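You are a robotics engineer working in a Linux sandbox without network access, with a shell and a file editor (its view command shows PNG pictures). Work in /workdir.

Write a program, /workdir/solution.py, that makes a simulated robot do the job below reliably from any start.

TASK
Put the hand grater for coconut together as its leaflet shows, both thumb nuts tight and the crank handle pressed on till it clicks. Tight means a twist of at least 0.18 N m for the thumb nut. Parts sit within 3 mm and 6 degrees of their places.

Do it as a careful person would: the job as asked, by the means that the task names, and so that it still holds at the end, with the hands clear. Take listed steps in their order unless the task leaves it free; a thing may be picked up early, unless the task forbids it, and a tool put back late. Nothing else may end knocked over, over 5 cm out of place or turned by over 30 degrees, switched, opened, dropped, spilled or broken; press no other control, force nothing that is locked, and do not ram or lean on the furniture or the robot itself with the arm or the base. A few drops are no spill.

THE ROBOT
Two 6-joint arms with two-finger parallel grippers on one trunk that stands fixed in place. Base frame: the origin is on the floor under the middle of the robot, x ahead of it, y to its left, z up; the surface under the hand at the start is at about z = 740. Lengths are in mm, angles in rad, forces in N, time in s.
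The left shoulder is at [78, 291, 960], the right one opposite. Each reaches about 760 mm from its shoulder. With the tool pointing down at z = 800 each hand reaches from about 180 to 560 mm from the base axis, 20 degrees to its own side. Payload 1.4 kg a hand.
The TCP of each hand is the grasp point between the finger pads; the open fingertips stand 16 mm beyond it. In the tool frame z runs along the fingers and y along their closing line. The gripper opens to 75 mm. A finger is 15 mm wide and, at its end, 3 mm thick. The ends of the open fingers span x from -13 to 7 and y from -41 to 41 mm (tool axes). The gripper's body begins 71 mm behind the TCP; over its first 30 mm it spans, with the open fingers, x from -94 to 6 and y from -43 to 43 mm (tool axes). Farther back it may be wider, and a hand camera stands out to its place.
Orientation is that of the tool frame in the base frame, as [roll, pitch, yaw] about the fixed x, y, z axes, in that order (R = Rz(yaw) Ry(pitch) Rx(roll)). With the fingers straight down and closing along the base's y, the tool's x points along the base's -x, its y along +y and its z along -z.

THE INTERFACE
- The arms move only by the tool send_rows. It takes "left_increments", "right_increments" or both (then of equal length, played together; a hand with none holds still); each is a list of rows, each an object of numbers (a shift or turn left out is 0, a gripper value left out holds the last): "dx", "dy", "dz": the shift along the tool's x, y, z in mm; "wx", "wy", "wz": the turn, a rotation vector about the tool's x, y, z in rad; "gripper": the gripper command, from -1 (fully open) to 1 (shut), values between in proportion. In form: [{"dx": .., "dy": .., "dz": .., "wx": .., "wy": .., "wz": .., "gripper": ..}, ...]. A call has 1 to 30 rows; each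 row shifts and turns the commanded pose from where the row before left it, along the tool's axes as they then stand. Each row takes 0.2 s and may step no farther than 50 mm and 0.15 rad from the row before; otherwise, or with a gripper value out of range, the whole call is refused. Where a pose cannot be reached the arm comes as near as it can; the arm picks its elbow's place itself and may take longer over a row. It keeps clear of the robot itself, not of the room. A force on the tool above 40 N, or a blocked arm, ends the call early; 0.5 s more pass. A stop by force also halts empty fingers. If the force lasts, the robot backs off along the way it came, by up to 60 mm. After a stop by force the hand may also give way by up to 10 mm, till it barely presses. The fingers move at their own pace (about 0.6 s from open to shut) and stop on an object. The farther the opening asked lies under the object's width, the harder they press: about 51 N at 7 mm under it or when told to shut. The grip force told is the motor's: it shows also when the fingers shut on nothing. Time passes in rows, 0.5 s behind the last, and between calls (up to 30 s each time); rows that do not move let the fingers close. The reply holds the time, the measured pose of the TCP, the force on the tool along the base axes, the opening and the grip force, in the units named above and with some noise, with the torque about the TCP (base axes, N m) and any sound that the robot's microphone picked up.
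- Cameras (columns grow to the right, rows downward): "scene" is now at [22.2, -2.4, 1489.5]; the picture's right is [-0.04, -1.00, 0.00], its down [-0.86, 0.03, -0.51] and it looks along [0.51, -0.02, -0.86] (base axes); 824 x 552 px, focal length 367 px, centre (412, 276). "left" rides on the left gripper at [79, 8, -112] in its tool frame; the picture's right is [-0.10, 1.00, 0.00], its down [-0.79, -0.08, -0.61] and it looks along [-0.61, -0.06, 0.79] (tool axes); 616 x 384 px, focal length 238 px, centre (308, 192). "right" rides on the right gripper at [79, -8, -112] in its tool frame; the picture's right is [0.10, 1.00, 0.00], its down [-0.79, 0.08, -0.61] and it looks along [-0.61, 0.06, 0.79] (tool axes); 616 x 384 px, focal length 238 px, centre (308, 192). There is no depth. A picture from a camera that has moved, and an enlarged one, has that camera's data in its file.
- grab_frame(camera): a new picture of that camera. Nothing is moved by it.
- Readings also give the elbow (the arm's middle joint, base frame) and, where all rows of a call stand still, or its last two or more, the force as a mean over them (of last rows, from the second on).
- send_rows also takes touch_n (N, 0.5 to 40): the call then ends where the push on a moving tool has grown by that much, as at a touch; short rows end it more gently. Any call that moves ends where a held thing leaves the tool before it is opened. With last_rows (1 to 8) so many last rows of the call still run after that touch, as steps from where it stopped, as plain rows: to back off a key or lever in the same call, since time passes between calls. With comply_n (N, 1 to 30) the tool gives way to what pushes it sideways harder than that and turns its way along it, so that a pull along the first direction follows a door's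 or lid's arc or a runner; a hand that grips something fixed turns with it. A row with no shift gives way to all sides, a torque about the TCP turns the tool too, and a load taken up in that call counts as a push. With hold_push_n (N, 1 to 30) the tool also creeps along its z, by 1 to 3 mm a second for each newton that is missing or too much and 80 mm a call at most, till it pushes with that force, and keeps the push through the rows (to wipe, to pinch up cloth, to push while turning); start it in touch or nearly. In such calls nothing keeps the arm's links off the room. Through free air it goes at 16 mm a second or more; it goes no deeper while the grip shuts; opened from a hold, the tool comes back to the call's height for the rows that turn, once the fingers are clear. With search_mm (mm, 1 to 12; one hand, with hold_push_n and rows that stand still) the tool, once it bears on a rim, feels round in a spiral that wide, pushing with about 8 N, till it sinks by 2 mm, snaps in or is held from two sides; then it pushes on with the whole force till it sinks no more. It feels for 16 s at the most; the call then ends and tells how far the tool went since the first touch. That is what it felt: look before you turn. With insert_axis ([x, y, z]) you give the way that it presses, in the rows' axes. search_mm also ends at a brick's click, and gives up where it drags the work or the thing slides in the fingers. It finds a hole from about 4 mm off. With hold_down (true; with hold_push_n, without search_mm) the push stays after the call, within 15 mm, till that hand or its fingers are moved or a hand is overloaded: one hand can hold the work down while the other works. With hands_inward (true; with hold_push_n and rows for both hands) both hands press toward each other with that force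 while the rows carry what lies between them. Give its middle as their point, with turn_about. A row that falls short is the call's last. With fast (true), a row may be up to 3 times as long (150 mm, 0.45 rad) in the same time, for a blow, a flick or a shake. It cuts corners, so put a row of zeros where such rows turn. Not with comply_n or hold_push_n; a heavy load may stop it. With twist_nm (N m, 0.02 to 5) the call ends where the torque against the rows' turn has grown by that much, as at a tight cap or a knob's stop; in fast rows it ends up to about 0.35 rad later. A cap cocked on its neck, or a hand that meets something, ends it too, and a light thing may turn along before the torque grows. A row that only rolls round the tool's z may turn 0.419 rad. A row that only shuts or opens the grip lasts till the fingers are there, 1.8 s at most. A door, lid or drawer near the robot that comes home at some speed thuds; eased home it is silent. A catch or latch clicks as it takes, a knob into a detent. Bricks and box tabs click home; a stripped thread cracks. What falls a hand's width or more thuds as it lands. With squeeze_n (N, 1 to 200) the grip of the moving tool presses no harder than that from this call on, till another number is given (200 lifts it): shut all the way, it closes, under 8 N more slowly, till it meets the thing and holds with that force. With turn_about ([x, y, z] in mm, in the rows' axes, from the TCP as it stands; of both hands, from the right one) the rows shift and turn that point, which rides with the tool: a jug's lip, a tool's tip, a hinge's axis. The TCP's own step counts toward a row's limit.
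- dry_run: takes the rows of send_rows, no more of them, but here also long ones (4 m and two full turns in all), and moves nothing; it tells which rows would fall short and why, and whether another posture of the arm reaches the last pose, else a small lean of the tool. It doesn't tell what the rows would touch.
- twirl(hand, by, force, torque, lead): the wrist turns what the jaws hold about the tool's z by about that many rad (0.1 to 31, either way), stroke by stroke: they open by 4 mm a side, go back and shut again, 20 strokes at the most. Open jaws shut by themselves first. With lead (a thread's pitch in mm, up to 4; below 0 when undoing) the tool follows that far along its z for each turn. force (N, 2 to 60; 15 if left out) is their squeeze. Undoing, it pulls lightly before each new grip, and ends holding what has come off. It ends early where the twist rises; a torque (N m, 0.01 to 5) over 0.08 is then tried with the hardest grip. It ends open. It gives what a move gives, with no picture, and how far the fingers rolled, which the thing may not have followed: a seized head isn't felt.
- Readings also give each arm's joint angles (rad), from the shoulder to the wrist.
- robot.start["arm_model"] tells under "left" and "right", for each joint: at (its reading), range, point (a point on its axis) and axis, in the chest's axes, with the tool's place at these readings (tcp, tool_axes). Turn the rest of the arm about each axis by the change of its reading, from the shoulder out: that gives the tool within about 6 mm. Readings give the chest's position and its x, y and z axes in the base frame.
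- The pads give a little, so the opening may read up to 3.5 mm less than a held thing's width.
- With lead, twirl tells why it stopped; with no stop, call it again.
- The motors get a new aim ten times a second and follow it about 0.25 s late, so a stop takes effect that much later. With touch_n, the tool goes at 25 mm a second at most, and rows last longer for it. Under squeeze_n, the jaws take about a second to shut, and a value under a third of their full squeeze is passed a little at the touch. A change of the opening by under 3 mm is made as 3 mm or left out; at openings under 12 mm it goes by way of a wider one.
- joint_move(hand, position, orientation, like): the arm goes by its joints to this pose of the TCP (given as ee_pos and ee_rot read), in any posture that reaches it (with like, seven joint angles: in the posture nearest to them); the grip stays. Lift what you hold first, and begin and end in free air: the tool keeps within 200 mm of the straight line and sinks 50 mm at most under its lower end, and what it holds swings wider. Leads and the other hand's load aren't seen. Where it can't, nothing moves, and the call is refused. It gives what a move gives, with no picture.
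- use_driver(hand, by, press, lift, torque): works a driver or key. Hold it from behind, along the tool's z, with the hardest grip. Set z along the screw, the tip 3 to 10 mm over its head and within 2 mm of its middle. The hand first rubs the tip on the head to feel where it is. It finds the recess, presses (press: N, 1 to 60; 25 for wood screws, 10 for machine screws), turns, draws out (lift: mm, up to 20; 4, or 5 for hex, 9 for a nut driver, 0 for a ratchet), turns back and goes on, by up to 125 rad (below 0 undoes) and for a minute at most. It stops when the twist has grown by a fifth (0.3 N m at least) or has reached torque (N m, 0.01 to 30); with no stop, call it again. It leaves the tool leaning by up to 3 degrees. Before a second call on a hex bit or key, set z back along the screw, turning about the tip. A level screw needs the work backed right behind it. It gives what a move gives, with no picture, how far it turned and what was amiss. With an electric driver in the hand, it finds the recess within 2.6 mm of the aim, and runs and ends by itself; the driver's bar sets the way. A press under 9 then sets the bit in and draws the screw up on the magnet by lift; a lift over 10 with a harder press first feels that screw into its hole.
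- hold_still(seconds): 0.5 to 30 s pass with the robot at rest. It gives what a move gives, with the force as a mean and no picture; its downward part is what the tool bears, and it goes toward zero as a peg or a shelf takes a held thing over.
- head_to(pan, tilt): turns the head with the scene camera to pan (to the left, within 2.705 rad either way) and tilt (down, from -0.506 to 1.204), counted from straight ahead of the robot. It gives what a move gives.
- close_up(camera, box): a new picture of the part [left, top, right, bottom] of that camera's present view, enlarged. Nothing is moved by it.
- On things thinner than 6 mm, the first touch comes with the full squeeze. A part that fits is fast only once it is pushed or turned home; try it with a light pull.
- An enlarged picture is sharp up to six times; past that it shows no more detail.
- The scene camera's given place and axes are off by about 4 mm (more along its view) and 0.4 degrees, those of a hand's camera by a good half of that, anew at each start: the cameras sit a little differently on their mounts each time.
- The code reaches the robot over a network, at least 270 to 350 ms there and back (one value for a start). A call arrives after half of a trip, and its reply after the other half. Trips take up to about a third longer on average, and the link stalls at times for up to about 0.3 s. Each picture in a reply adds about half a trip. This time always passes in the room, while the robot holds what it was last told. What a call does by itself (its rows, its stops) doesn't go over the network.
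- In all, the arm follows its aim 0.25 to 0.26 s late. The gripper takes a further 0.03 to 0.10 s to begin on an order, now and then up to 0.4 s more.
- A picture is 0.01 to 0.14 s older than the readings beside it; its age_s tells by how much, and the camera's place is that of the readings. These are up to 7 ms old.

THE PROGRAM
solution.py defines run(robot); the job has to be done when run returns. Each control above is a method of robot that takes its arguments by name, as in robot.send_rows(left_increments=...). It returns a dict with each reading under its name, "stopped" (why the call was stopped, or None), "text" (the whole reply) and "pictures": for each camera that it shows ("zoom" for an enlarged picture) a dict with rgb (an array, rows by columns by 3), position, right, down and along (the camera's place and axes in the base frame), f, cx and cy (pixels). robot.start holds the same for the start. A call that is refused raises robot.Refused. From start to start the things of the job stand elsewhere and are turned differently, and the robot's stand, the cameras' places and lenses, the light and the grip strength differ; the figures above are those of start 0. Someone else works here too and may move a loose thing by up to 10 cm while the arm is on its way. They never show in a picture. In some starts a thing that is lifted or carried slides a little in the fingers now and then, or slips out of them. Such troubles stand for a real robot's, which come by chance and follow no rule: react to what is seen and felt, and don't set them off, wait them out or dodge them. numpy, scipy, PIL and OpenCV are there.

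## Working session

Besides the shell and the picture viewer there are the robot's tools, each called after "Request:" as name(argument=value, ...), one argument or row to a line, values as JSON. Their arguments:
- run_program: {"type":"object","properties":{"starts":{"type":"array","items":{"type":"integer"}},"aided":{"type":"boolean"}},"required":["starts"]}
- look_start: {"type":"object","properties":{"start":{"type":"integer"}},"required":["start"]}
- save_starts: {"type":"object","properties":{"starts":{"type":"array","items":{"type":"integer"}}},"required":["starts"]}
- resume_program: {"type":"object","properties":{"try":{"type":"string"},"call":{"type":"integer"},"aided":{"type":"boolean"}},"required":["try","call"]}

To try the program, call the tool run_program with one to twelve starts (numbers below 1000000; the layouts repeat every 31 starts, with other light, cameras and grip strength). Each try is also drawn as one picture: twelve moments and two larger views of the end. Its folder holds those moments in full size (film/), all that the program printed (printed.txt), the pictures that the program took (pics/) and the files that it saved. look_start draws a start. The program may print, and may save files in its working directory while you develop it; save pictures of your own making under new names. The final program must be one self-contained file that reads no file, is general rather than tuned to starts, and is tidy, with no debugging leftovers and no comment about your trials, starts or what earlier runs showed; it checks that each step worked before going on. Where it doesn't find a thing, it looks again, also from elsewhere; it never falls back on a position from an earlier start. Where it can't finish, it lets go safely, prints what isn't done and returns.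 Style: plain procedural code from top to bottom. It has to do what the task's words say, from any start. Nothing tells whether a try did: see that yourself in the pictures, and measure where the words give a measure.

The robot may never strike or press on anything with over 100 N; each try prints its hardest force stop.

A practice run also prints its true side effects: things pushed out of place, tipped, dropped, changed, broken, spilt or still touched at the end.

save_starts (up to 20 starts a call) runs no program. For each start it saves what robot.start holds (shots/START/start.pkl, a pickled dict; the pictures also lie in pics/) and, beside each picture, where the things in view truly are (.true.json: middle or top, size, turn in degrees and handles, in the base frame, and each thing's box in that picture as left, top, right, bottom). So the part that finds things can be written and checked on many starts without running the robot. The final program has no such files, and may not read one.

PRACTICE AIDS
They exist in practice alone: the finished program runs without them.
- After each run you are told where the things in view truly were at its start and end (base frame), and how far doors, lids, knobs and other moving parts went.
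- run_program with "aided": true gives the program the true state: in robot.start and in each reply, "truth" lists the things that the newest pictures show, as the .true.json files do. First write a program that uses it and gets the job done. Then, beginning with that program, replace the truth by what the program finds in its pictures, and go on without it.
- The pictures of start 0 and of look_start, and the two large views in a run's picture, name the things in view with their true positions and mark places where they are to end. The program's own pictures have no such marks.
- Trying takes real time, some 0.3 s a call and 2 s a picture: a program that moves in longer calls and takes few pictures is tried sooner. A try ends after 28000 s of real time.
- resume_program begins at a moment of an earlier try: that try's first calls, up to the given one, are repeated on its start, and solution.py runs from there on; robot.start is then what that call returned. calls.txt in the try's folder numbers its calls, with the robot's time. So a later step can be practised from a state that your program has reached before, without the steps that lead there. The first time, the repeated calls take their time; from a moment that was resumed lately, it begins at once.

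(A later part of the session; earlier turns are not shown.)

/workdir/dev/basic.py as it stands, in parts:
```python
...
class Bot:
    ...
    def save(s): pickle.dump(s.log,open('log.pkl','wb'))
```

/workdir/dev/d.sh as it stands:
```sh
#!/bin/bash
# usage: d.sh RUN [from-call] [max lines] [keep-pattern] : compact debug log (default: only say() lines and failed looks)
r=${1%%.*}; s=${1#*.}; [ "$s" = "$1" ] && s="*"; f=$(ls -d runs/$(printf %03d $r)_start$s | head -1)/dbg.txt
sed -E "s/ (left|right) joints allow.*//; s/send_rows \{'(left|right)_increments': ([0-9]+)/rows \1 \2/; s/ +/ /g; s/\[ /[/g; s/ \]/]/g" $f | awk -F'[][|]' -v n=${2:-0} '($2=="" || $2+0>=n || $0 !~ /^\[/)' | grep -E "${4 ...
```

Request:
run_program(
  starts=[4,7,10,13,16,17,18,19,2,8],
  aided=true,
)

```text
start 4: the program ran to its end; ended at 1148 s after 530 calls; force stops 0; side effects: none; picture: runs/044_start4/film.png
truly, at the start (base frame, mm): grater frame middle [551.0, -235.0, 812.0], turned -90.0 degrees; catch pan middle [345.0, -13.0, 758.0], turned 84.0 degrees; bearing block middle [302.0, -106.0, 762.0], turned 96.0 degrees; bearing block middle [350.0, -297.0, 762.0], turned -176.0 degrees; pinned roller middle [415.0, -227.0, 763.0], turned -176.0 degrees; feed hopper middle [538.0, -32.0, 765.0], turned -172.0 degrees; wooden pusher middle [463.0, -446.0, 781.0], turned -94.0 degrees; crank handle middle [366.0, -415.0, 753.0], turned -1.0 degrees; thumb nut middle [325.0, -168.0, 754.0], turned 88.0 degrees; thumb nut middle [334.0, -519.0, 754.0], turned 137.0 degrees; coconut milk brick middle [343.0, -620.0, 758.0], turned 2.0 degrees; pandan paste box middle [438.0, -615.0, 757.0], turned -87.0 degrees; shipping label middle [553.0, -610.0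, 815.0], turned -90.0 degrees; flour box middle [363.0, -710.0, 760.0], turned 0.0 degrees
truly, at the end (base frame, mm): grater frame middle [488.0, -228.0, 812.0], turned -83.0 degrees; catch pan middle [489.0, -228.0, 776.0], turned 98.0 degrees; bearing block middle [495.0, -287.0, 844.0], turned 97.0 degrees; bearing block middle [481.0, -167.0, 844.0], turned -83.0 degrees; pinned roller middle [489.0, -240.0, 840.0], turned -173.0 degrees; feed hopper middle [487.0, -227.0, 893.0], turned -84.0 degrees; wooden pusher middle [486.0, -228.0, 915.0], turned -84.0 degrees; crank handle middle [503.0, -347.0, 813.0], turned 7.0 degrees; thumb nut middle [426.0, -174.0, 885.0], turned 60.0 degrees; thumb nut middle [549.0, -281.0, 885.0], turned -69.0 degrees; coconut milk brick middle [343.0, -620.0, 758.0], turned 2.0 degrees; pandan paste box middle [438.0, -615.0, 757.0], turned -87.0 degrees; flour box middle [363.0, -710.0, 760.0], turned 0.0 degrees; shipping label middle [553.0, -610.0, 815.0], turned -90.0 degrees
truly, parts that move: brown carton left bottom flap turns from 90 (shut) to 0 (open) degrees: 0 at the start, 0 to 0 on the way, 0 at the end; brown carton left wall turns from 90 (shut) to 0 (open) degrees: 2 at the start, 2 to 2 on the way, 2 at the end
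The grater is put together.

start 7: the program ran to its end; ended at 853 s after 408 calls; force stops 0; side effects: grater pan is still touched; picture: runs/044_start7/film.png
truly, at the start (base frame, mm): grater frame middle [627.0, 98.0, 812.0], turned -39.0 degrees; catch pan middle [264.0, 152.0, 758.0], turned -40.0 degrees; bearing block middle [355.0, 106.0, 762.0], turned -23.0 degrees; bearing block middle [319.0, 30.0, 762.0], turned -33.0 degrees; pinned roller middle [480.0, 22.0, 763.0], turned -141.0 degrees; feed hopper middle [456.0, 229.0, 765.0], turned -45.0 degrees; wooden pusher middle [672.0, -107.0, 781.0], turned -146.0 degrees; crank handle middle [594.0, -167.0, 753.0], turned 42.0 degrees; thumb nut middle [408.0, -4.0, 754.0], turned 132.0 degrees; thumb nut middle [482.0, -121.0, 754.0], turned 41.0 degrees
truly, at the end (base frame, mm): grater frame middle [627.0, 98.0, 812.0], turned -39.0 degrees; catch pan middle [242.0, -433.0, 1011.0], turned -53.0 degrees; bearing block middle [355.0, 105.0, 762.0], turned -22.0 degrees; bearing block middle [319.0, 30.0, 762.0], turned -33.0 degrees; pinned roller middle [480.0, 22.0, 763.0], turned -141.0 degrees; feed hopper middle [456.0, 229.0, 765.0], turned -45.0 degrees; wooden pusher middle [678.0, -112.0, 781.0], turned -141.0 degrees; crank handle middle [591.0, -172.0, 753.0], turned 45.0 degrees; thumb nut middle [408.0, -4.0, 754.0], turned 132.0 degrees; thumb nut middle [482.0, -121.0, 754.0], turned 41.0 degrees; door lever middle [467.0, 766.0, 1021.0], turned to -0.0 degrees (shut 0.0, open 40.0)
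truly, parts that move: door lever turns from 0 (shut) to 40 (open) degrees: -0 at the start, -0 to -0 on the way, -0 at the end; light switch rocker turns from -7 (shut) to 7 (open) degrees: 7 at the start, 7 to 7 on the way, 7 at the end
pan: the left camera does not find the pan
pan: the right camera does not find the pan
pan: the right camera does not find the pan
pan: the pan cannot be found
pan: the pan cannot be found
pan: the pan cannot be found
the pan could not be fitted
Not done: pan, frame, block 1, block 2, roller, hopper, nut 1, nut 2, crank, pusher

start 10: the program ran to its end; ended at 1095 s after 489 calls; force stops 0; side effects: none; picture: runs/044_start10/film.png
truly, at the start (base frame, mm): grater frame middle [480.0, 383.0, 812.0], turned -48.0 degrees; catch pan middle [177.0, 438.0, 758.0], turned -36.0 degrees; bearing block middle [210.0, 308.0, 762.0], turned -63.0 degrees; bearing block middle [315.0, 164.0, 762.0], turned 134.0 degrees; pinned roller middle [345.0, 305.0, 763.0], turned -141.0 degrees; feed hopper middle [344.0, 526.0, 765.0], turned -140.0 degrees; wooden pusher middle [523.0, 196.0, 781.0], turned -42.0 degrees; crank handle middle [410.0, 125.0, 753.0], turned 22.0 degrees; thumb nut middle [489.0, 74.0, 754.0], turned -6.0 degrees; thumb nut middle [560.0, 77.0, 754.0], turned 131.0 degrees; grater leaflet middle [623.0, 544.0, 873.0], turned -45.0 degrees
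truly, at the end (base frame, mm): grater frame middle [481.0, 388.0, 812.0], turned -41.0 degrees; catch pan middle [481.0, 388.0, 776.0], turned 141.0 degrees; bearing block middle [436.0, 429.0, 844.0], turned 139.0 degrees; pinned roller middle [491.0, 380.0, 840.0], turned -131.0 degrees; feed hopper middle [481.0, 388.0, 893.0], turned 139.0 degrees; wooden pusher middle [480.0, 388.0, 915.0], turned -41.0 degrees; crank handle middle [569.0, 306.0, 813.0], turned -131.0 degrees; thumb nut middle [562.0, 390.0, 885.0], turned 10.0 degrees; thumb nut middle [400.0, 387.0, 885.0], turned 147.0 degrees
truly, parts that move: brown carton left bottom flap turns from 90 (shut) to 0 (open) degrees: 0 at the start, 0 to 0 on the way, 0 at the end; brown carton front bottom flap turns from 90 (shut) to 0 (open) degrees: 0 at the start, 0 to 0 on the way, 0 at the end; brown carton left wall turns from 90 (shut) to 0 (open) degrees: 2 at the start, 2 to 2 on the way, 2 at the end
pan: the left arm stopped: stopped in row 14 (left hand): the held thing left the tool; the commanded pose is now the measured one
The grater is put together.

start 13: the program ran to its end; ended at 1254 s after 566 calls; force stops 0; side effects: none; picture: runs/044_start13/film.png
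truly, at the start (base frame, mm): grater frame middle [546.0, -24.0, 812.0], turned -91.0 degrees; catch pan middle [385.0, 171.0, 758.0], turned -83.0 degrees; bearing block middle [300.0, 67.0, 762.0], turned 49.0 degrees; bearing block middle [303.0, -12.0, 762.0], turned -36.0 degrees; pinned roller middle [411.0, -50.0, 763.0], turned 176.0 degrees; feed hopper middle [544.0, 173.0, 765.0], turned -90.0 degrees; wooden pusher middle [535.0, -252.0, 781.0], turned 167.0 degrees; crank handle middle [335.0, -229.0, 753.0], turned 20.0 degrees; thumb nut middle [546.0, -170.0, 754.0], turned 0.0 degrees; thumb nut middle [446.0, -311.0, 754.0], turned -73.0 degrees; flour box middle [363.0, -510.0, 760.0], turned 0.0 degrees; coconut milk brick middle [343.0, -420.0, 758.0], turned 2.0 degrees; brown carton left bottom flap middle [343.0, -665.0, 749.0], turned to 0.0 degrees (shut 90.0, open 0.0); pandan paste box middle [438.0, -415.0, 757.0], turned -87.0 degrees; brown carton front bottom flap middle [339.0, -700.0, 742.0], turned to 0.0 degrees (shut 90.0, open 0.0); brown carton left wall middle [433.0, -665.0, 749.0], turned to 2.0 degrees (shut 90.0, open 0.0)
truly, at the end (base frame, mm): grater frame middle [445.0, -41.0, 812.0], turned -99.0 degrees; catch pan middle [445.0, -41.0, 776.0], turned -100.0 degrees; bearing block middle [436.0, -101.0, 844.0], turned 82.0 degrees; bearing block middle [454.0, 19.0, 844.0], turned 81.0 degrees; pinned roller middle [443.0, -54.0, 840.0], turned 172.0 degrees; feed hopper middle [445.0, -41.0, 893.0], turned -98.0 degrees; wooden pusher middle [445.0, -42.0, 915.0], turned 82.0 degrees; crank handle middle [428.0, -160.0, 813.0], turned -8.0 degrees; thumb nut middle [400.0, 27.0, 885.0], turned -10.0 degrees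; thumb nut middle [490.0, -108.0, 885.0], turned -54.0 degrees; coconut milk brick middle [343.0, -420.0, 758.0], turned 2.0 degrees; flour box middle [363.0, -510.0, 760.0], turned 0.0 degrees; brown carton left bottom flap middle [343.0, -665.0, 749.0], turned to 0.0 degrees (shut 90.0, open 0.0); pandan paste box middle [438.0, -415.0, 757.0], turned -87.0 degrees; brown carton front bottom flap middle [339.0, -700.0, 742.0], turned to 0.0 degrees (shut 90.0, open 0.0); brown carton left wall middle [433.0, -665.0, 749.0], turned to 2.0 degrees (shut 90.0, open 0.0)
truly, parts that move: brown carton left bottom flap turns from 90 (shut) to 0 (open) degrees: 0 at the start, 0 to 0 on the way, 0 at the end; brown carton front bottom flap turns from 90 (shut) to 0 (open) degrees: 0 at the start, 0 to 0 on the way, 0 at the end; brown carton left wall turns from 90 (shut) to 0 (open) degrees: 2 at the start, 2 to 2 on the way, 2 at the end
block 1: the left camera does not find the block 1
The grater is put together.

start 16: the program ran to its end; ended at 1147 s after 513 calls; force stops 0; side effects: none; picture: runs/044_start16/film.png
truly, at the start (base frame, mm): grater frame middle [501.0, 196.0, 812.0], turned -89.0 degrees; catch pan middle [320.0, 432.0, 758.0], turned -97.0 degrees; bearing block middle [269.0, 333.0, 762.0], turned -54.0 degrees; bearing block middle [253.0, 210.0, 762.0], turned -52.0 degrees; pinned roller middle [356.0, 244.0, 763.0], turned 169.0 degrees; feed hopper middle [513.0, 396.0, 765.0], turned -89.0 degrees; wooden pusher middle [315.0, -60.0, 781.0], turned -92.0 degrees; crank handle middle [280.0, 53.0, 753.0], turned -40.0 degrees; thumb nut middle [409.0, 3.0, 754.0], turned 145.0 degrees; thumb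 nut middle [541.0, -4.0, 754.0], turned -174.0 degrees; brown carton left bottom flap middle [293.0, -415.0, 749.0], turned to 0.0 degrees (shut 90.0, open 0.0); brown carton left wall middle [383.0, -415.0, 749.0], turned to 2.0 degrees (shut 90.0, open 0.0); brown carton front bottom flap middle [289.0, -450.0, 742.0], turned to 0.0 degrees (shut 90.0, open 0.0); flour box middle [313.0, -260.0, 760.0], turned 0.0 degrees; brown carton middle [383.0, -450.0, 742.0], turned -90.0 degrees; brown carton left top flap middle [473.0, -415.0, 749.0], turned to 0.0 degrees (shut 90.0, open 0.0)
truly, at the end (base frame, mm): grater frame middle [438.0, 182.0, 812.0], turned -96.0 degrees; catch pan middle [439.0, 181.0, 776.0], turned 83.0 degrees; bearing block middle [444.0, 242.0, 844.0], turned -96.0 degrees; bearing block middle [432.0, 122.0, 844.0], turned -96.0 degrees; pinned roller middle [437.0, 169.0, 840.0], turned 174.0 degrees; feed hopper middle [439.0, 181.0, 893.0], turned 84.0 degrees; wooden pusher middle [437.0, 180.0, 915.0], turned -97.0 degrees; crank handle middle [422.0, 63.0, 813.0], turned 174.0 degrees; thumb nut middle [389.0, 247.0, 885.0], turned -161.0 degrees; thumb nut middle [486.0, 117.0, 885.0], turned 131.0 degrees; brown carton front bottom flap middle [289.0, -450.0, 742.0], turned to 0.0 degrees (shut 90.0, open 0.0); brown carton left bottom flap middle [293.0, -415.0, 749.0], turned to 0.0 degrees (shut 90.0, open 0.0); brown carton back bottom flap middle [289.0, -620.0, 752.0], turned to 0.0 degrees (shut 90.0, open 0.0); brown carton left wall middle [383.0, -415.0, 749.0], turned to 2.0 degrees (shut 90.0, open 0.0); brown carton middle [383.0, -450.0, 742.0], turned -90.0 degrees; brown carton back wall middle [383.0, -620.0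, 752.0], turned to 178.0 degrees (shut 90.0, open 0.0)
truly, parts that move: brown carton left bottom flap turns from 90 (shut) to 0 (open) degrees: 0 at the start, 0 to 0 on the way, 0 at the end; brown carton left wall turns from 90 (shut) to 0 (open) degrees: 2 at the start, 2 to 2 on the way, 2 at the end; brown carton front bottom flap turns from 90 (shut) to 0 (open) degrees: 0 at the start, 0 to 0 on the way, 0 at the end; brown carton left top flap turns from 90 (shut) to 0 (open) degrees: 0 at the start, 0 to 0 on the way, 0 at the end; brown carton back bottom flap turns from 90 (shut) to 0 (open) degrees: 0 at the start, 0 to 0 on the way, 0 at the end; brown carton front top flap turns from 90 (shut) to 0 (open) degrees: 0 at the start, 0 to 0 on the way, 0 at the end; brown carton back wall turns from 90 (shut) to 0 (open) degrees: 178 at the start, 178 to 178 on the way, 178 at the end
The grater is put together.

start 17: the program ran to its end; ended at 1060 s after 573 calls; force stops 0; side effects: grater pan is still touched; picture: runs/044_start17/film.png
truly, at the start (base frame, mm): grater frame middle [458.0, -70.0, 812.0], turned -100.0 degrees; catch pan middle [238.0, 165.0, 758.0], turned -7.0 degrees; bearing block middle [334.0, 146.0, 762.0], turned 96.0 degrees; bearing block middle [208.0, -73.0, 762.0], turned 18.0 degrees; pinned roller middle [305.0, -27.0, 763.0], turned -179.0 degrees; feed hopper middle [455.0, 142.0, 765.0], turned -101.0 degrees; wooden pusher middle [450.0, -246.0, 781.0], turned -110.0 degrees; crank handle middle [231.0, -220.0, 753.0], turned 1.0 degrees; thumb nut middle [367.0, -250.0, 754.0], turned -110.0 degrees; thumb nut middle [294.0, -295.0, 754.0], turned 82.0 degrees; shipping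 label middle [453.0, -410.0, 815.0], turned -90.0 degrees; pandan paste box middle [338.0, -415.0, 757.0], turned -87.0 degrees; coconut milk brick middle [243.0, -420.0, 758.0], turned 2.0 degrees; label feeder middle [479.0, -410.0, 777.0], turned -90.0 degrees; flour box middle [263.0, -510.0, 760.0], turned 0.0 degrees; grater leaflet middle [679.0, -74.0, 873.0], turned -90.0 degrees
truly, at the end (base frame, mm): grater frame middle [458.0, -70.0, 812.0], turned -100.0 degrees; catch pan middle [150.0, 518.0, 985.0], turned 52.0 degrees; bearing block middle [334.0, 146.0, 762.0], turned 96.0 degrees; pinned roller middle [305.0, -27.0, 763.0], turned -179.0 degrees; feed hopper middle [455.0, 142.0, 765.0], turned -101.0 degrees; wooden pusher middle [450.0, -246.0, 781.0], turned -110.0 degrees; thumb nut middle [367.0, -250.0, 754.0], turned -110.0 degrees; thumb nut middle [294.0, -295.0, 754.0], turned 82.0 degrees; coconut milk brick middle [243.0, -420.0, 758.0], turned 2.0 degrees; flour box middle [263.0, -510.0, 760.0], turned 0.0 degrees; pandan paste box middle [338.0, -415.0, 757.0], turned -87.0 degrees; shipping label middle [453.0, -410.0, 815.0], turned -90.0 degrees; brown carton left bottom flap middle [243.0, -665.0, 749.0], turned to 0.0 degrees (shut 90.0, open 0.0); brown carton left wall middle [333.0, -665.0, 749.0], turned to 2.0 degrees (shut 90.0, open 0.0); brown carton front bottom flap middle [239.0, -700.0, 742.0], turned to 0.0 degrees (shut 90.0, open 0.0); label feeder middle [479.0, -410.0, 777.0], turned -90.0 degrees
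truly, parts that move: brown carton left bottom flap turns from 90 (shut) to 0 (open) degrees: 0 at the start, 0 to 0 on the way, 0 at the end; brown carton left wall turns from 90 (shut) to 0 (open) degrees: 2 at the start, 2 to 2 on the way, 2 at the end; brown carton left top flap turns from 90 (shut) to 0 (open) degrees: 0 at the start, 0 to 0 on the way, 0 at the end; brown carton front bottom flap turns from 90 (shut) to 0 (open) degrees: 0 at the start, 0 to 0 on the way, 0 at the end
pan: the right camera does not find the pan
pan: the pan cannot be found
pan: the pan cannot be found
pan: the pan cannot be found
pan: the pan cannot be found
pan: the pan cannot be found
the pan could not be fitted
Not done: pan, frame, block 1, block 2, roller, hopper, nut 1, nut 2, crank, pusher

start 18: the program ran to its end; ended at 1147 s after 528 calls; force stops 0; side effects: none; picture: runs/044_start18/film.png
truly, at the start (base frame, mm): grater frame middle [523.0, 260.0, 812.0], turned -90.0 degrees; catch pan middle [383.0, 463.0, 758.0], turned -8.0 degrees; bearing block middle [304.0, 317.0, 762.0], turned -26.0 degrees; bearing block middle [294.0, 208.0, 762.0], turned 4.0 degrees; pinned roller middle [375.0, 261.0, 763.0], turned -176.0 degrees; feed hopper middle [566.0, 445.0, 765.0], turned 0.0 degrees; wooden pusher middle [516.0, 17.0, 781.0], turned -81.0 degrees; crank handle middle [314.0, 94.0, 753.0], turned 0.0 degrees; thumb nut middle [419.0, 104.0, 754.0], turned -135.0 degrees; thumb nut middle [354.0, -28.0, 754.0], turned -119.0 degrees; coconut milk brick middle [343.0, -120.0, 758.0], turned 2.0 degrees; pandan paste box middle [438.0, -115.0, 757.0], turned -87.0 degrees; flour box middle [363.0, -210.0, 760.0], turned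 0.0 degrees; shipping label middle [553.0, -110.0, 815.0], turned -90.0 degrees; label feeder middle [579.0, -110.0, 777.0], turned -90.0 degrees; brown carton left bottom flap middle [343.0, -365.0, 749.0], turned to 0.0 degrees (shut 90.0, open 0.0)
truly, at the end (base frame, mm): grater frame middle [473.0, 249.0, 812.0], turned -94.0 degrees; catch pan middle [474.0, 250.0, 776.0], turned -95.0 degrees; bearing block middle [478.0, 310.0, 844.0], turned 86.0 degrees; pinned roller middle [472.0, 236.0, 840.0], turned 176.0 degrees; feed hopper middle [473.0, 249.0, 893.0], turned -94.0 degrees; wooden pusher middle [474.0, 249.0, 915.0], turned -94.0 degrees; crank handle middle [465.0, 129.0, 813.0], turned -4.0 degrees; thumb nut middle [523.0, 185.0, 885.0], turned -145.0 degrees; thumb nut middle [423.0, 313.0, 885.0], turned -99.0 degrees; brown carton back bottom flap middle [339.0, -570.0, 752.0], turned to 0.0 degrees (shut 90.0, open 0.0); brown carton front bottom flap middle [339.0, -400.0, 742.0], turned to 0.0 degrees (shut 90.0, open 0.0); brown carton left bottom flap middle [343.0, -365.0, 749.0], turned to 0.0 degrees (shut 90.0, open 0.0); brown carton back wall middle [433.0, -570.0, 752.0], turned to 178.0 degrees (shut 90.0, open 0.0); brown carton middle [433.0, -400.0, 742.0], turned -90.0 degrees; brown carton left wall middle [433.0, -365.0, 749.0], turned to 2.0 degrees (shut 90.0, open 0.0); flour box middle [363.0, -210.0, 760.0], turned 0.0 degrees
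truly, parts that move: brown carton left bottom flap turns from 90 (shut) to 0 (open) degrees: 0 at the start, 0 to 0 on the way, 0 at the end; brown carton front bottom flap turns from 90 (shut) to 0 (open) degrees: 0 at the start, 0 to 0 on the way, 0 at the end; brown carton back bottom flap turns from 90 (shut) to 0 (open) degrees: 0 at the start, 0 to 0 on the way, 0 at the end; brown carton left wall turns from 90 (shut) to 0 (open) degrees: 2 at the start, 2 to 2 on the way, 2 at the end; brown carton back wall turns from 90 (shut) to 0 (open) degrees: 178 at the start, 178 to 178 on the way, 178 at the end; brown carton left top flap turns from 90 (shut) to 0 (open) degrees: 0 at the start, 0 to 0 on the way, 0 at the end; brown carton front top flap turns from 90 (shut) to 0 (open) degrees: 0 at the start, 0 to 0 on the way, 0 at the end
The grater is put together.

start 19: the program ran to its end; ended at 1228 s after 574 calls; force stops 0; side effects: none; picture: runs/044_start19/film.png
truly, at the start (base frame, mm): grater frame middle [550.0, -76.0, 812.0], turned 82.0 degrees; catch pan middle [340.0, 177.0, 758.0], turned -89.0 degrees; bearing block middle [403.0, 63.0, 762.0], turned 110.0 degrees; bearing block middle [313.0, -52.0, 762.0], turned 31.0 degrees; pinned roller middle [384.0, -77.0, 763.0], turned 177.0 degrees; feed hopper middle [564.0, 178.0, 765.0], turned -82.0 degrees; wooden pusher middle [575.0, -260.0, 781.0], turned 89.0 degrees; crank handle middle [388.0, -288.0, 753.0], turned -5.0 degrees; thumb nut middle [289.0, -222.0, 754.0], turned -166.0 degrees; thumb nut middle [423.0, -218.0, 754.0], turned -172.0 degrees; coconut milk brick middle [343.0, -420.0, 758.0], turned 2.0 degrees; pandan paste box middle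 [438.0, -415.0, 757.0], turned -87.0 degrees; shipping label middle [553.0, -410.0, 815.0], turned -90.0 degrees; flour box middle [363.0, -510.0, 760.0], turned 0.0 degrees; label feeder middle [579.0, -410.0, 777.0], turned -90.0 degrees
truly, at the end (base frame, mm): grater frame middle [472.0, -90.0, 812.0], turned 77.0 degrees; catch pan middle [473.0, -90.0, 776.0], turned -103.0 degrees; bearing block middle [459.0, -148.0, 844.0], turned 77.0 degrees; pinned roller middle [469.0, -103.0, 840.0], turned 167.0 degrees; feed hopper middle [472.0, -90.0, 893.0], turned -103.0 degrees; wooden pusher middle [471.0, -90.0, 915.0], turned 77.0 degrees; crank handle middle [446.0, -208.0, 813.0], turned -12.0 degrees; thumb nut middle [432.0, -20.0, 885.0], turned -150.0 degrees; thumb nut middle [512.0, -161.0, 885.0], turned 142.0 degrees; coconut milk brick middle [343.0, -420.0, 758.0], turned 2.0 degrees; flour box middle [363.0, -510.0, 760.0], turned 0.0 degrees; pandan paste box middle [438.0, -415.0, 757.0], turned -87.0 degrees; brown carton left bottom flap middle [343.0, -665.0, 749.0], turned to 0.0 degrees (shut 90.0, open 0.0); brown carton front bottom flap middle [339.0, -700.0, 742.0], turned to 0.0 degrees (shut 90.0, open 0.0); brown carton left wall middle [433.0, -665.0, 749.0], turned to 2.0 degrees (shut 90.0, open 0.0); shipping label middle [553.0, -410.0, 815.0], turned -90.0 degrees
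truly, parts that move: brown carton left bottom flap turns from 90 (shut) to 0 (open) degrees: 0 at the start, 0 to 0 on the way, 0 at the end; brown carton front bottom flap turns from 90 (shut) to 0 (open) degrees: 0 at the start, 0 to 0 on the way, 0 at the end; brown carton left wall turns from 90 (shut) to 0 (open) degrees: 2 at the start, 2 to 2 on the way, 2 at the end
frame: the pan is not in the middle
The grater is put together.

start 2: the program ran to its end; ended at 1373 s after 626 calls; force stops 0; side effects: none; picture: runs/044_start2/film.png
truly, at the start (base frame, mm): grater frame middle [545.0, 36.0, 812.0], turned 175.0 degrees; catch pan middle [365.0, 284.0, 758.0], turned -172.0 degrees; bearing block middle [422.0, 175.0, 762.0], turned 88.0 degrees; bearing block middle [312.0, 58.0, 762.0], turned 11.0 degrees; pinned roller middle [388.0, 56.0, 763.0], turned 180.0 degrees; feed hopper middle [563.0, 222.0, 765.0], turned -98.0 degrees; wooden pusher middle [465.0, -124.0, 781.0], turned 35.0 degrees; crank handle middle [340.0, -106.0, 753.0], turned 11.0 degrees; thumb nut middle [314.0, -34.0, 754.0], turned -9.0 degrees; thumb nut middle [442.0, -204.0, 754.0], turned -147.0 degrees; coconut milk brick middle [343.0, -320.0, 758.0], turned 2.0 degrees; pandan paste box middle [438.0, -315.0, 757.0], turned -87.0 degrees; shipping label middle [553.0, -310.0, 815.0], turned -90.0 degrees; flour box middle [363.0, -410.0, 760.0], turned 0.0 degrees; label feeder middle [579.0, -310.0, 777.0], turned -90.0 degrees
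truly, at the end (base frame, mm): grater frame middle [425.0, 36.0, 812.0], turned 167.0 degrees; catch pan middle [425.0, 36.0, 776.0], turned 167.0 degrees; bearing block middle [366.0, 49.0, 844.0], turned -13.0 degrees; bearing block middle [484.0, 23.0, 844.0], turned -13.0 degrees; pinned roller middle [438.0, 34.0, 840.0], turned -103.0 degrees; feed hopper middle [425.0, 35.0, 893.0], turned 168.0 degrees; wooden pusher middle [424.0, 35.0, 915.0], turned -12.0 degrees; crank handle middle [548.0, 34.0, 853.0], turned 77.0 degrees; thumb nut middle [495.0, 76.0, 885.0], turned 94.0 degrees; thumb nut middle [354.0, -5.0, 885.0], turned 151.0 degrees; flour box middle [363.0, -410.0, 760.0], turned 0.0 degrees; brown carton left bottom flap middle [343.0, -565.0, 749.0], turned to 0.0 degrees (shut 90.0, open 0.0); brown carton front bottom flap middle [339.0, -600.0, 742.0], turned to 0.0 degrees (shut 90.0, open 0.0); coconut milk brick middle [343.0, -320.0, 758.0], turned 2.0 degrees; brown carton left wall middle [433.0, -565.0, 749.0], turned to 2.0 degrees (shut 90.0, open 0.0); brown carton middle [433.0, -600.0, 742.0], turned -90.0 degrees
truly, parts that move: brown carton left bottom flap turns from 90 (shut) to 0 (open) degrees: 0 at the start, 0 to 0 on the way, 0 at the end; brown carton front bottom flap turns from 90 (shut) to 0 (open) degrees: 0 at the start, 0 to 0 on the way, 0 at the end; brown carton left wall turns from 90 (shut) to 0 (open) degrees: 2 at the start, 2 to 2 on the way, 2 at the end
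nut 2: the right camera does not find the nut 2
The grater is put together.

start 8: the program ran to its end; ended at 1441 s after 730 calls; force stops 0; side effects: none; picture: runs/044_start8/film.png
truly, at the start (base frame, mm): grater frame middle [573.0, 10.0, 812.0], turned -90.0 degrees; catch pan middle [409.0, 219.0, 758.0], turned 80.0 degrees; bearing block middle [341.0, 117.0, 762.0], turned 17.0 degrees; bearing block middle [370.0, 52.0, 762.0], turned 56.0 degrees; pinned roller middle [444.0, 20.0, 763.0], turned -180.0 degrees; feed hopper middle [593.0, 218.0, 765.0], turned 89.0 degrees; wooden pusher middle [505.0, -148.0, 781.0], turned -80.0 degrees; crank handle middle [385.0, -171.0, 753.0], turned 0.0 degrees; thumb nut middle [353.0, -98.0, 754.0], turned 0.0 degrees; thumb nut middle [472.0, -268.0, 754.0], turned 99.0 degrees; coconut milk brick middle [393.0, -370.0, 758.0], turned 2.0 degrees; pandan paste box middle [488.0, -365.0, 757.0], turned -87.0 degrees; flour box middle [413.0, -460.0, 760.0], turned 0.0 degrees; shipping label middle [603.0, -360.0, 815.0], turned -90.0 degrees
truly, at the end (base frame, mm): grater frame middle [573.0, 10.0, 812.0], turned -90.0 degrees; catch pan middle [573.0, 11.0, 776.0], turned 90.0 degrees; bearing block middle [573.0, 71.0, 844.0], turned 90.0 degrees; bearing block middle [574.0, -50.0, 844.0], turned -90.0 degrees; pinned roller middle [574.0, -4.0, 840.0], turned -180.0 degrees; feed hopper middle [573.0, 9.0, 893.0], turned 90.0 degrees; wooden pusher middle [400.0, 98.0, 781.0], turned -120.0 degrees; crank handle middle [394.0, -291.0, 753.0], turned 9.0 degrees; thumb nut middle [518.0, 70.0, 885.0], turned -14.0 degrees; thumb nut middle [685.0, -66.0, 753.0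], turned -135.0 degrees; flour box middle [413.0, -460.0, 760.0], turned 0.0 degrees; coconut milk brick middle [393.0, -370.0, 758.0], turned 2.0 degrees; brown carton left bottom flap middle [393.0, -615.0, 749.0], turned to 0.0 degrees (shut 90.0, open 0.0); brown carton front bottom flap middle [389.0, -650.0, 742.0], turned to 0.0 degrees (shut 90.0, open 0.0); pandan paste box middle [488.0, -365.0, 757.0], turned -87.0 degrees; brown carton left wall middle [483.0, -615.0, 749.0], turned to 2.0 degrees (shut 90.0, open 0.0)
truly, parts that move: brown carton left bottom flap turns from 90 (shut) to 0 (open) degrees: 0 at the start, 0 to 0 on the way, 0 at the end; brown carton front bottom flap turns from 90 (shut) to 0 (open) degrees: 0 at the start, 0 to 0 on the way, 0 at the end; brown carton left wall turns from 90 (shut) to 0 (open) degrees: 2 at the start, 2 to 2 on the way, 2 at the end
frame: the right camera does not find the pusher
nut 2: the right camera does not find the nut 2
nut 2: no grip takes the nut 2 to its place
nut 2: no grip takes the nut 2 to its place
nut 2: no grip takes the nut 2 to its place
nut 2: no grip takes the nut 2 to its place
nut 2: no grip takes the nut 2 to its place
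the nut 2 could not be fitted
Not done: nut 2, crank, pusher
```

```bash
cd /workdir; python -c "
from PIL import Image
im=Image.open('runs/044_start2/film.png'); print(im.size); w,h=im.size; im.crop((0,int(h*.58),w,h)).save('tmp/a.png')"; dev/d.sh 44.2 540 60 | grep -v "line up\|reach" | cut -c1-200 | tail -24
```

```text
(1280, 1000)
[559|1239] rows left 10, 'twist_nm': 0.25, 'squeeze_n': 20} pos [488.9 76.3 897.6] F [-1.5 0.7 -0.2] M [0.09 0.1 -0.17] w 26.2 g 16.8 STOP stopped in row 4 (left hand): the torque grew by the amount a
[559|1239] stroke 2188 14 False True 130.39999999999998 [0.09, 0.1, -0.17]
[563|1251] rows left 29, 'twist_nm': 0.4, 'squeeze_n': 35} pos [489.3 77.2 900.3] F [-1.3 1. -0.2] M [0.11 0.01 -0.06] w 25.9 g 31.9 STOP stopped in row 15 (left hand): the torque grew by the amount a
[563|1251] stroke 2202 23 True True 129.83412317746638 [0.11, 0.01, -0.06]
[565|1253] CHECKPOINT 565 nut 2
[565|1253] TRUTH frame [425.0, 36.0, 812.0] 167.0 | pan [0. 0. 36.] y0 t0 | block [60.41 0.61 104.] y-180 t0 | block [-60.64 0.37 104.] y-180 t0 | roller [-14.54 0.75 100.] y-270 t90 | hopper [-0.22 0
[565|1253] DONE nut 2
[565|1253] PLAN crank right 2.69 [21.7 6.83 -23.38 1.46 -1.46 1.02] [88. 0. 100. 2.09 0. 0.]
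[580|1287] mouth 23.0
[592|1308] advance 12.0 0 [13.96 -0.19 1.19] [0. -0.48 0.31]
[594|1312] advance 0 3 [-0.2 -1.14 0.4] [0.33 0.22 0.9]
[595|1317] pressed 22 snap
[599|1323] CHECKPOINT 599 crank
[599|1323] TRUTH frame [425.0, 36.0, 812.0] 167.0 | pan [0. 0. 36.] y0 t0 | block [60.41 0.61 104.] y-180 t0 | block [-60.41 -0.61 104.] y-180 t0 | roller [-13.12 -0.98 100.] y-270 t90 | hopper [-0.22
[599|1323] DONE crank
[599|1323] PLAN pusher right 1.32 [-1.22 -1.22 72. -1.01 2.44 0.27] [0. 0. 5.5 0. 0. 0.]
[613|1348] mouth 50.0
[617|1355] advance 39.0 0 [0.03 -0.31 38.83] [-0.28 0.37 -0.05]
[619|1359] advance 14.0 0 [-0.53 -0.76 14.15] [-0.19 0.11 -0.02]
[621|1363] advance 0 1.5 [-0.93 -0.24 -0.33] [0.05 0.4 0.11]
[625|1368] seated pusher [-0.57 -0.5 -0.18] [-0.19 0.33 0.03]
[625|1368] CHECKPOINT 625 pusher
[625|1368] TRUTH frame [425.0, 36.0, 812.0] 167.0 | pan [0. 0. 36.] y0 t0 | block [60.41 0.61 104.] y-180 t0 | block [-60.41 -0.61 104.] y-180 t0 | roller [-13.12 -0.98 100.] y-270 t90 | hopper [-0.22
[625|1368] DONE pusher
```

View /workdir/tmp/a.png

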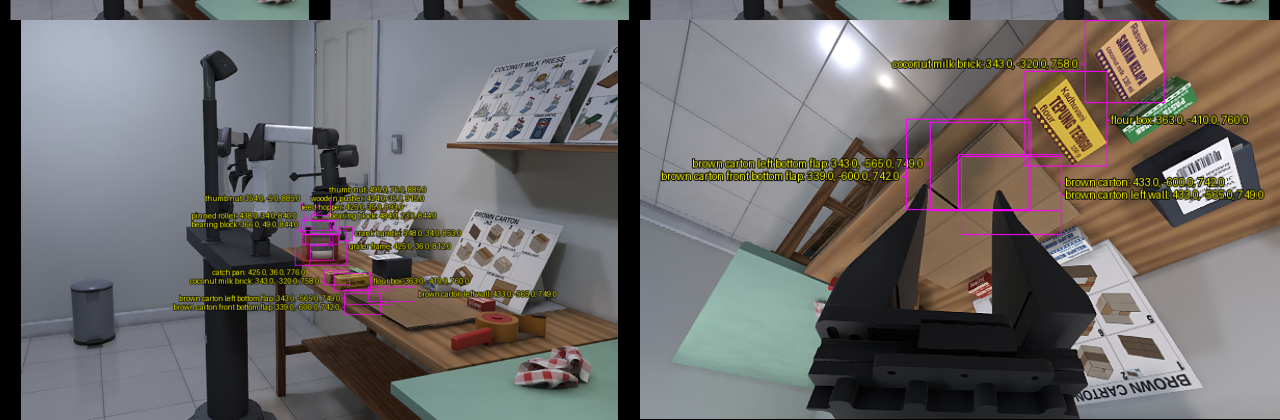

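```bash
cd /workdir; for s in 7 17 10; do echo == $s; dev/d.sh 44.$s 0 600 . | grep -v "sighting\|confirm\|view " | awk '/PLAN pan|MOVE pan|TOW/{f=1} f' | sed -E 's/ F \[.*\] w/ w/' | cut -c1-170 | awk '/TROUBLE/{n++} {a[NR]=$0} n==1 && !d{d=NR} END{s=(d>12?d-12:1); if(s>1) print a[1]; for(i=s;i<=d+5;i++) print a[i]}'; done
```

```text
== 7
[53|70] MOVE pan left 4.86 [2. -63.7 29. 3.14 -0. 0.] [280. 160. 2.09]
[54|73] rows right 7} pos [188.7 -470.4 1020.2] w 0.0 g 39.3 
[55|77] rows left 14} pos [308.3 193.2 879.7] w 16.0 g 0.0 
[56|77] look left ('pan',) ok=True f=602 1.6s corr 5.1mm 0.40deg hop 34/84/100/0.8 pan 661/82/100/0.9 blo1 38/84/97/0.4
[57|79] rows left 3} pos [305.2 192.4 809.5] w 16.0 g 0.1 
[58|79] look left ('pan',) ok=False f=503 1.2s corr 0.3mm 0.04deg pan 523/46/70/2.5!
[58|79] TROUBLE pan the left camera does not find the pan 
[59|81] rows left 1} pos [304.6 193. 809.1] w 16.0 g 0.1 
[60|82] rows left 1} pos [304.9 192.6 809.3] w 30.0 g 0.0 
[61|83] rows left 1} pos [304.6 192.8 808.1] w 30.0 g 0.1 
[62|86] rows left 7} pos [302.8 184.3 1012.4] w 0.0 g 40.2 
[63|86] look left ('pan',) ok=False f=724 1.2s corr 0.7mm 0.17deg hop 116/82/85/0.3 pan 585/44/97/1.6! blo1 66/82/100/0.2 blo2 26/83/92/0.2
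== 17
[79|104] PLAN pan left 2.06 [1.97 63.7 29.35 3.13 0. 0.27] [0. 44.95 29.75 -0.26 0. -0.]
[105|157] rows left 11} pos [324.3 -76.3 786.] w 2.1 g 56.7 
[106|157] look left ('pan', 'frame') ok=True f=305 2.2s corr 1.8mm 0.20deg fra 268/80/100/1.6 pan 430/67/92/0.6 rol 158/77/90/0.5 blo2 23/83/100/0.6
[106|157] advance 0 1.5 [-1.5 1.95 0.06] [-0.37 0.09 -0.13]
[107|159] rows left 1} pos [323.4 -77. 786.8] w 2.1 g 57.1 
[108|161] rows left 1} pos [323.8 -76.6 786.8] w 12.2 g 0.0 
[109|162] rows left 4} pos [311. -77.7 813.9] w 12.2 g 1.1 
[110|162] look left ('pan', 'frame') ok=True f=305 1.6s corr 2.3mm 0.24deg fra 506/71/76/1.8 pan 375/60/94/4.3 rol 173/81/72/1.4 blo2 113/79/100/0.3
[110|162] nudge right 1.9092990770376583 [0. 40.82 19.55 1.87 1.87 -0.59]
[111|171] rows left 30} pos [194. 508.8 1017.2] w 12.2 g 1.1 
[112|172] rows left 1} pos [194.1 508.9 1016.5] w 12.2 g 0.4 
[113|177] rows right 21} pos [350. -53.6 822.8] w 0.0 g 39.5 
[114|177] look right ('pan', 'frame') ok=False f=385 1.6s corr 5.3mm 0.61deg fra 303/83/83/1.3 hop 197/83/78/0.9 pan 292/55/2/2.5! rol 73/80/100/1.0 pus 196/77/94/1.7
[114|177] TROUBLE pan the right camera does not find the pan 
[115|179] rows right 1} pos [349.2 -53.2 823.2] w 0.0 g 39.6 
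[116|180] rows right 1} pos [348.9 -54.1 823.] w 14.0 g 0.0 
[117|181] rows right 1} pos [352.1 -55.8 823.3] w 14.0 g 0.0 
[118|184] rows right 11} pos [393.8 -91.4 1004.5] w 0.0 g 43.3 
[119|184] look right ('pan',) ok=False f=595 1.4s corr 2.4mm 0.29deg fra 641/80/99/0.9 pan 496/36/4/3.4! rol 131/68/93/1.0
== 10
[72|97] PLAN pan left 1.18 [-2. -63.7 29. 0. 3.14 0.] [0. 44.27 26.4 0. 0.22 3.13]
[99|152] rows left 12} pos [391.8 304.6 806.2] w 2.2 g 53.1 
[100|152] look left ('pan', 'frame') ok=True f=305 1.5s corr 0.2mm 0.04deg fra 396/80/99/0.5 pan 319/66/99/0.7 rol 175/78/78/0.7 cra 33/82/100/0.3 blo1 101/69/96/0.4
[100|152] advance 24.16005617976296 0 [-0.24 8.76 22.98] [-0.05 0.1 -0.29]
[101|156] rows left 12} pos [400.9 310.8 783.2] w 2.2 g 53.5 
[102|156] look left ('pan', 'frame') ok=True f=305 1.8s corr 0.4mm 0.05deg fra 345/80/100/0.9 pan 258/66/96/0.6 rol 151/77/82/0.4 blo1 20/60/90/0.4
[102|156] advance 0 1.5 [-2.16 -2.19 0.06] [-0.27 0.28 -0.39]
[103|158] rows left 1} pos [401.3 310.3 784.4] w 2.2 g 53.3 
[104|159] rows left 1} pos [401.9 310.8 784.2] w 12.2 g 0.1 
[105|161] rows left 4} pos [394.5 307.3 815.2] w 12.2 g 0.0 
[106|161] look left ('pan', 'frame') ok=True f=305 1.2s corr 1.1mm 0.17deg fra 514/78/97/1.1 pan 275/69/96/2.6 rol 191/79/83/0.7 cra 36/83/100/0.2 blo1 98/66/91/0.3
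[106|161] nudge left 0.7561701842673764 [0. -7.35 20.09 -2.03 2.03 0.36]
[107|165] rows left 14} pos [425.4 332.6 821.9] w 0.0 g 40.5 STOP stopped in row 14 (left hand): the held thing left the tool; the commanded pose is now the measured one
[107|165] TROUBLE pan the left arm stopped: stopped in row 14 (left hand): the held thing left the tool; the commanded pose is now the measured one 
[107|165] nudge left 0.7561701842673764 [0. -7.35 20.09 -2.03 2.03 0.36]
[108|167] rows left 2} pos [426.4 332.7 822.1] w 0.0 g 40.9 
[109|167] look left ('pan', 'frame') ok=True f=360 1.3s corr 2.0mm 0.40deg fra 285/76/83/2.5 hop 234/72/95/1.8 pan 322/68/94/3.9 pus 63/81/100/1.8
[110|171] rows left 12} pos [451.5 350.5 783.2] w 0.0 g 41.1 
[111|171] look left ('pan', 'frame') ok=True f=337 1.2s corr 0.8mm 0.19deg fra 283/81/84/0.8 hop 197/81/65/1.1 pan 351/66/95/2.1
```

```bash
cd /workdir; dev/d.sh 44.8 0 600 "TOW|MOVE|TROUBLE|DONE|PLAN" | sed -E 's/\[-?[0-9. -]{24,}\]//' | cut -c1-150 | head -40
```

```text
[56|68] DONE parts
[56|68] PLAN pan left 1.71  [0. 30.41 28.35 -0.14 0. -0.]
[103|160] DONE pan
[103|160] TOW right [-105. -135. 0.] ['roller', 'crank', 'nut 1', 'pusher', 'nut 2']  1.0 619.0264071186732 475.81486363257926
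[103|160] MOVE roller left 2.65  [440. 180. 1.05]
[125|203] TOW right [-105. -135. 0.] ['crank', 'nut 1', 'pusher', 'nut 2']  1.0 619.5615561858555 476.29819209627624
[125|203] MOVE crank right 2.77  [357.92 -268.18 -1.4]
[147|241] TOW right [-105. -135. 0.] ['nut 1', 'pusher', 'nut 2']  1.0 619.9229365241841 476.73314968485965
[147|241] MOVE nut 1 left 2.07  [360. 220. 0.]
[169|282] TOW right [-150. 0. 0.] ['roller', 'block 1', 'block 2']  1.6 619.8636257841973 486.10734617537247
[169|282] MOVE roller left 1.95 [4. 0. 0. 3.14 0. 0.] [440. 220. -2.44]
[190|323] TOW right [-105. -135. 0.] ['pusher', 'nut 2']  1.0 619.955830491143 476.8040938575834
[190|323] MOVE pusher right 4.15  [400. 120. -2.79]
[195|334] TROUBLE frame the right camera does not find the pusher 
[218|374] TOW right [-105. -135. 0.] ['pusher', 'nut 2']  1.0 619.81626418645 476.7178128644643
[218|374] MOVE pusher right 4.02  [400. 100. 1.05]
[239|409] TOW right [-105. -135. 0.] ['nut 2']  1.0 619.6260399449451 476.567140035155
[239|409] MOVE nut 2 right 2.11  [480. -280. 0.]
[260|441] TOW right [-105. -135. 0.] ['nut 2']  1.0 619.4572965099901 476.4423993573782
[260|441] MOVE nut 2 right 2.09  [480. -280. 0.]
[281|471] TOW right [-105. -135. 0.] ['nut 2']  1.0 619.3982381406619 476.4008411727359
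[281|471] MOVE nut 2 right 2.09  [480. -280. 0.]
[302|501] TOW right [-105. -135. 0.] ['nut 2']  1.0 619.3582030806363 476.36995220448296
[302|501] MOVE nut 2 right 2.08  [480. -280. 0.]
[323|530] TOW right [-105. -135. 0.] ['nut 2']  1.0 619.344482105612 476.36311354992466
[323|530] MOVE nut 2 right 2.09  [480. -280. 0.]
[344|560] TOW right [-105. -135. 0.] ['nut 2']  1.0 619.3282688736908 476.3530389161876
[344|560] MOVE nut 2 right 2.09  [480. -280. 0.]
[365|590] TOW right [-105. -135. 0.] ['nut 2']  1.0 619.3246723836774 476.35100810064074
[365|590] MOVE nut 2 right 2.09  [480. -280. 0.]
[386|619] TOW right [-105. -135. 0.] ['nut 2']  1.0 619.3245388200552 476.35391957327835
[386|619] MOVE nut 2 right 2.09  [480. -280. 0.]
[424|689] DONE frame
[424|689] MOVE block 1 left 2.94 [5.5 0. 26. 3.14 0. 0.] [400. -40. -2.09]
[446|730] PLAN block 1 right 1.3  [-60. 0. 82. 0. 0. 3.14]
[478|792] DONE block 1
[478|792] PLAN block 2 left 1.5  [60. 0. 82. 0. 0. 0.]
[510|858] DONE block 2
[510|858] MOVE roller left 3.76 [4. 0. 0. 3.14 0. 0.] [400. -40. -2.09]
[531|894] PLAN roller left 2.49 [0.27 0. -1. 0. 2.62 0.] [0. 0. 100. 0. 0.81 3.03]
```

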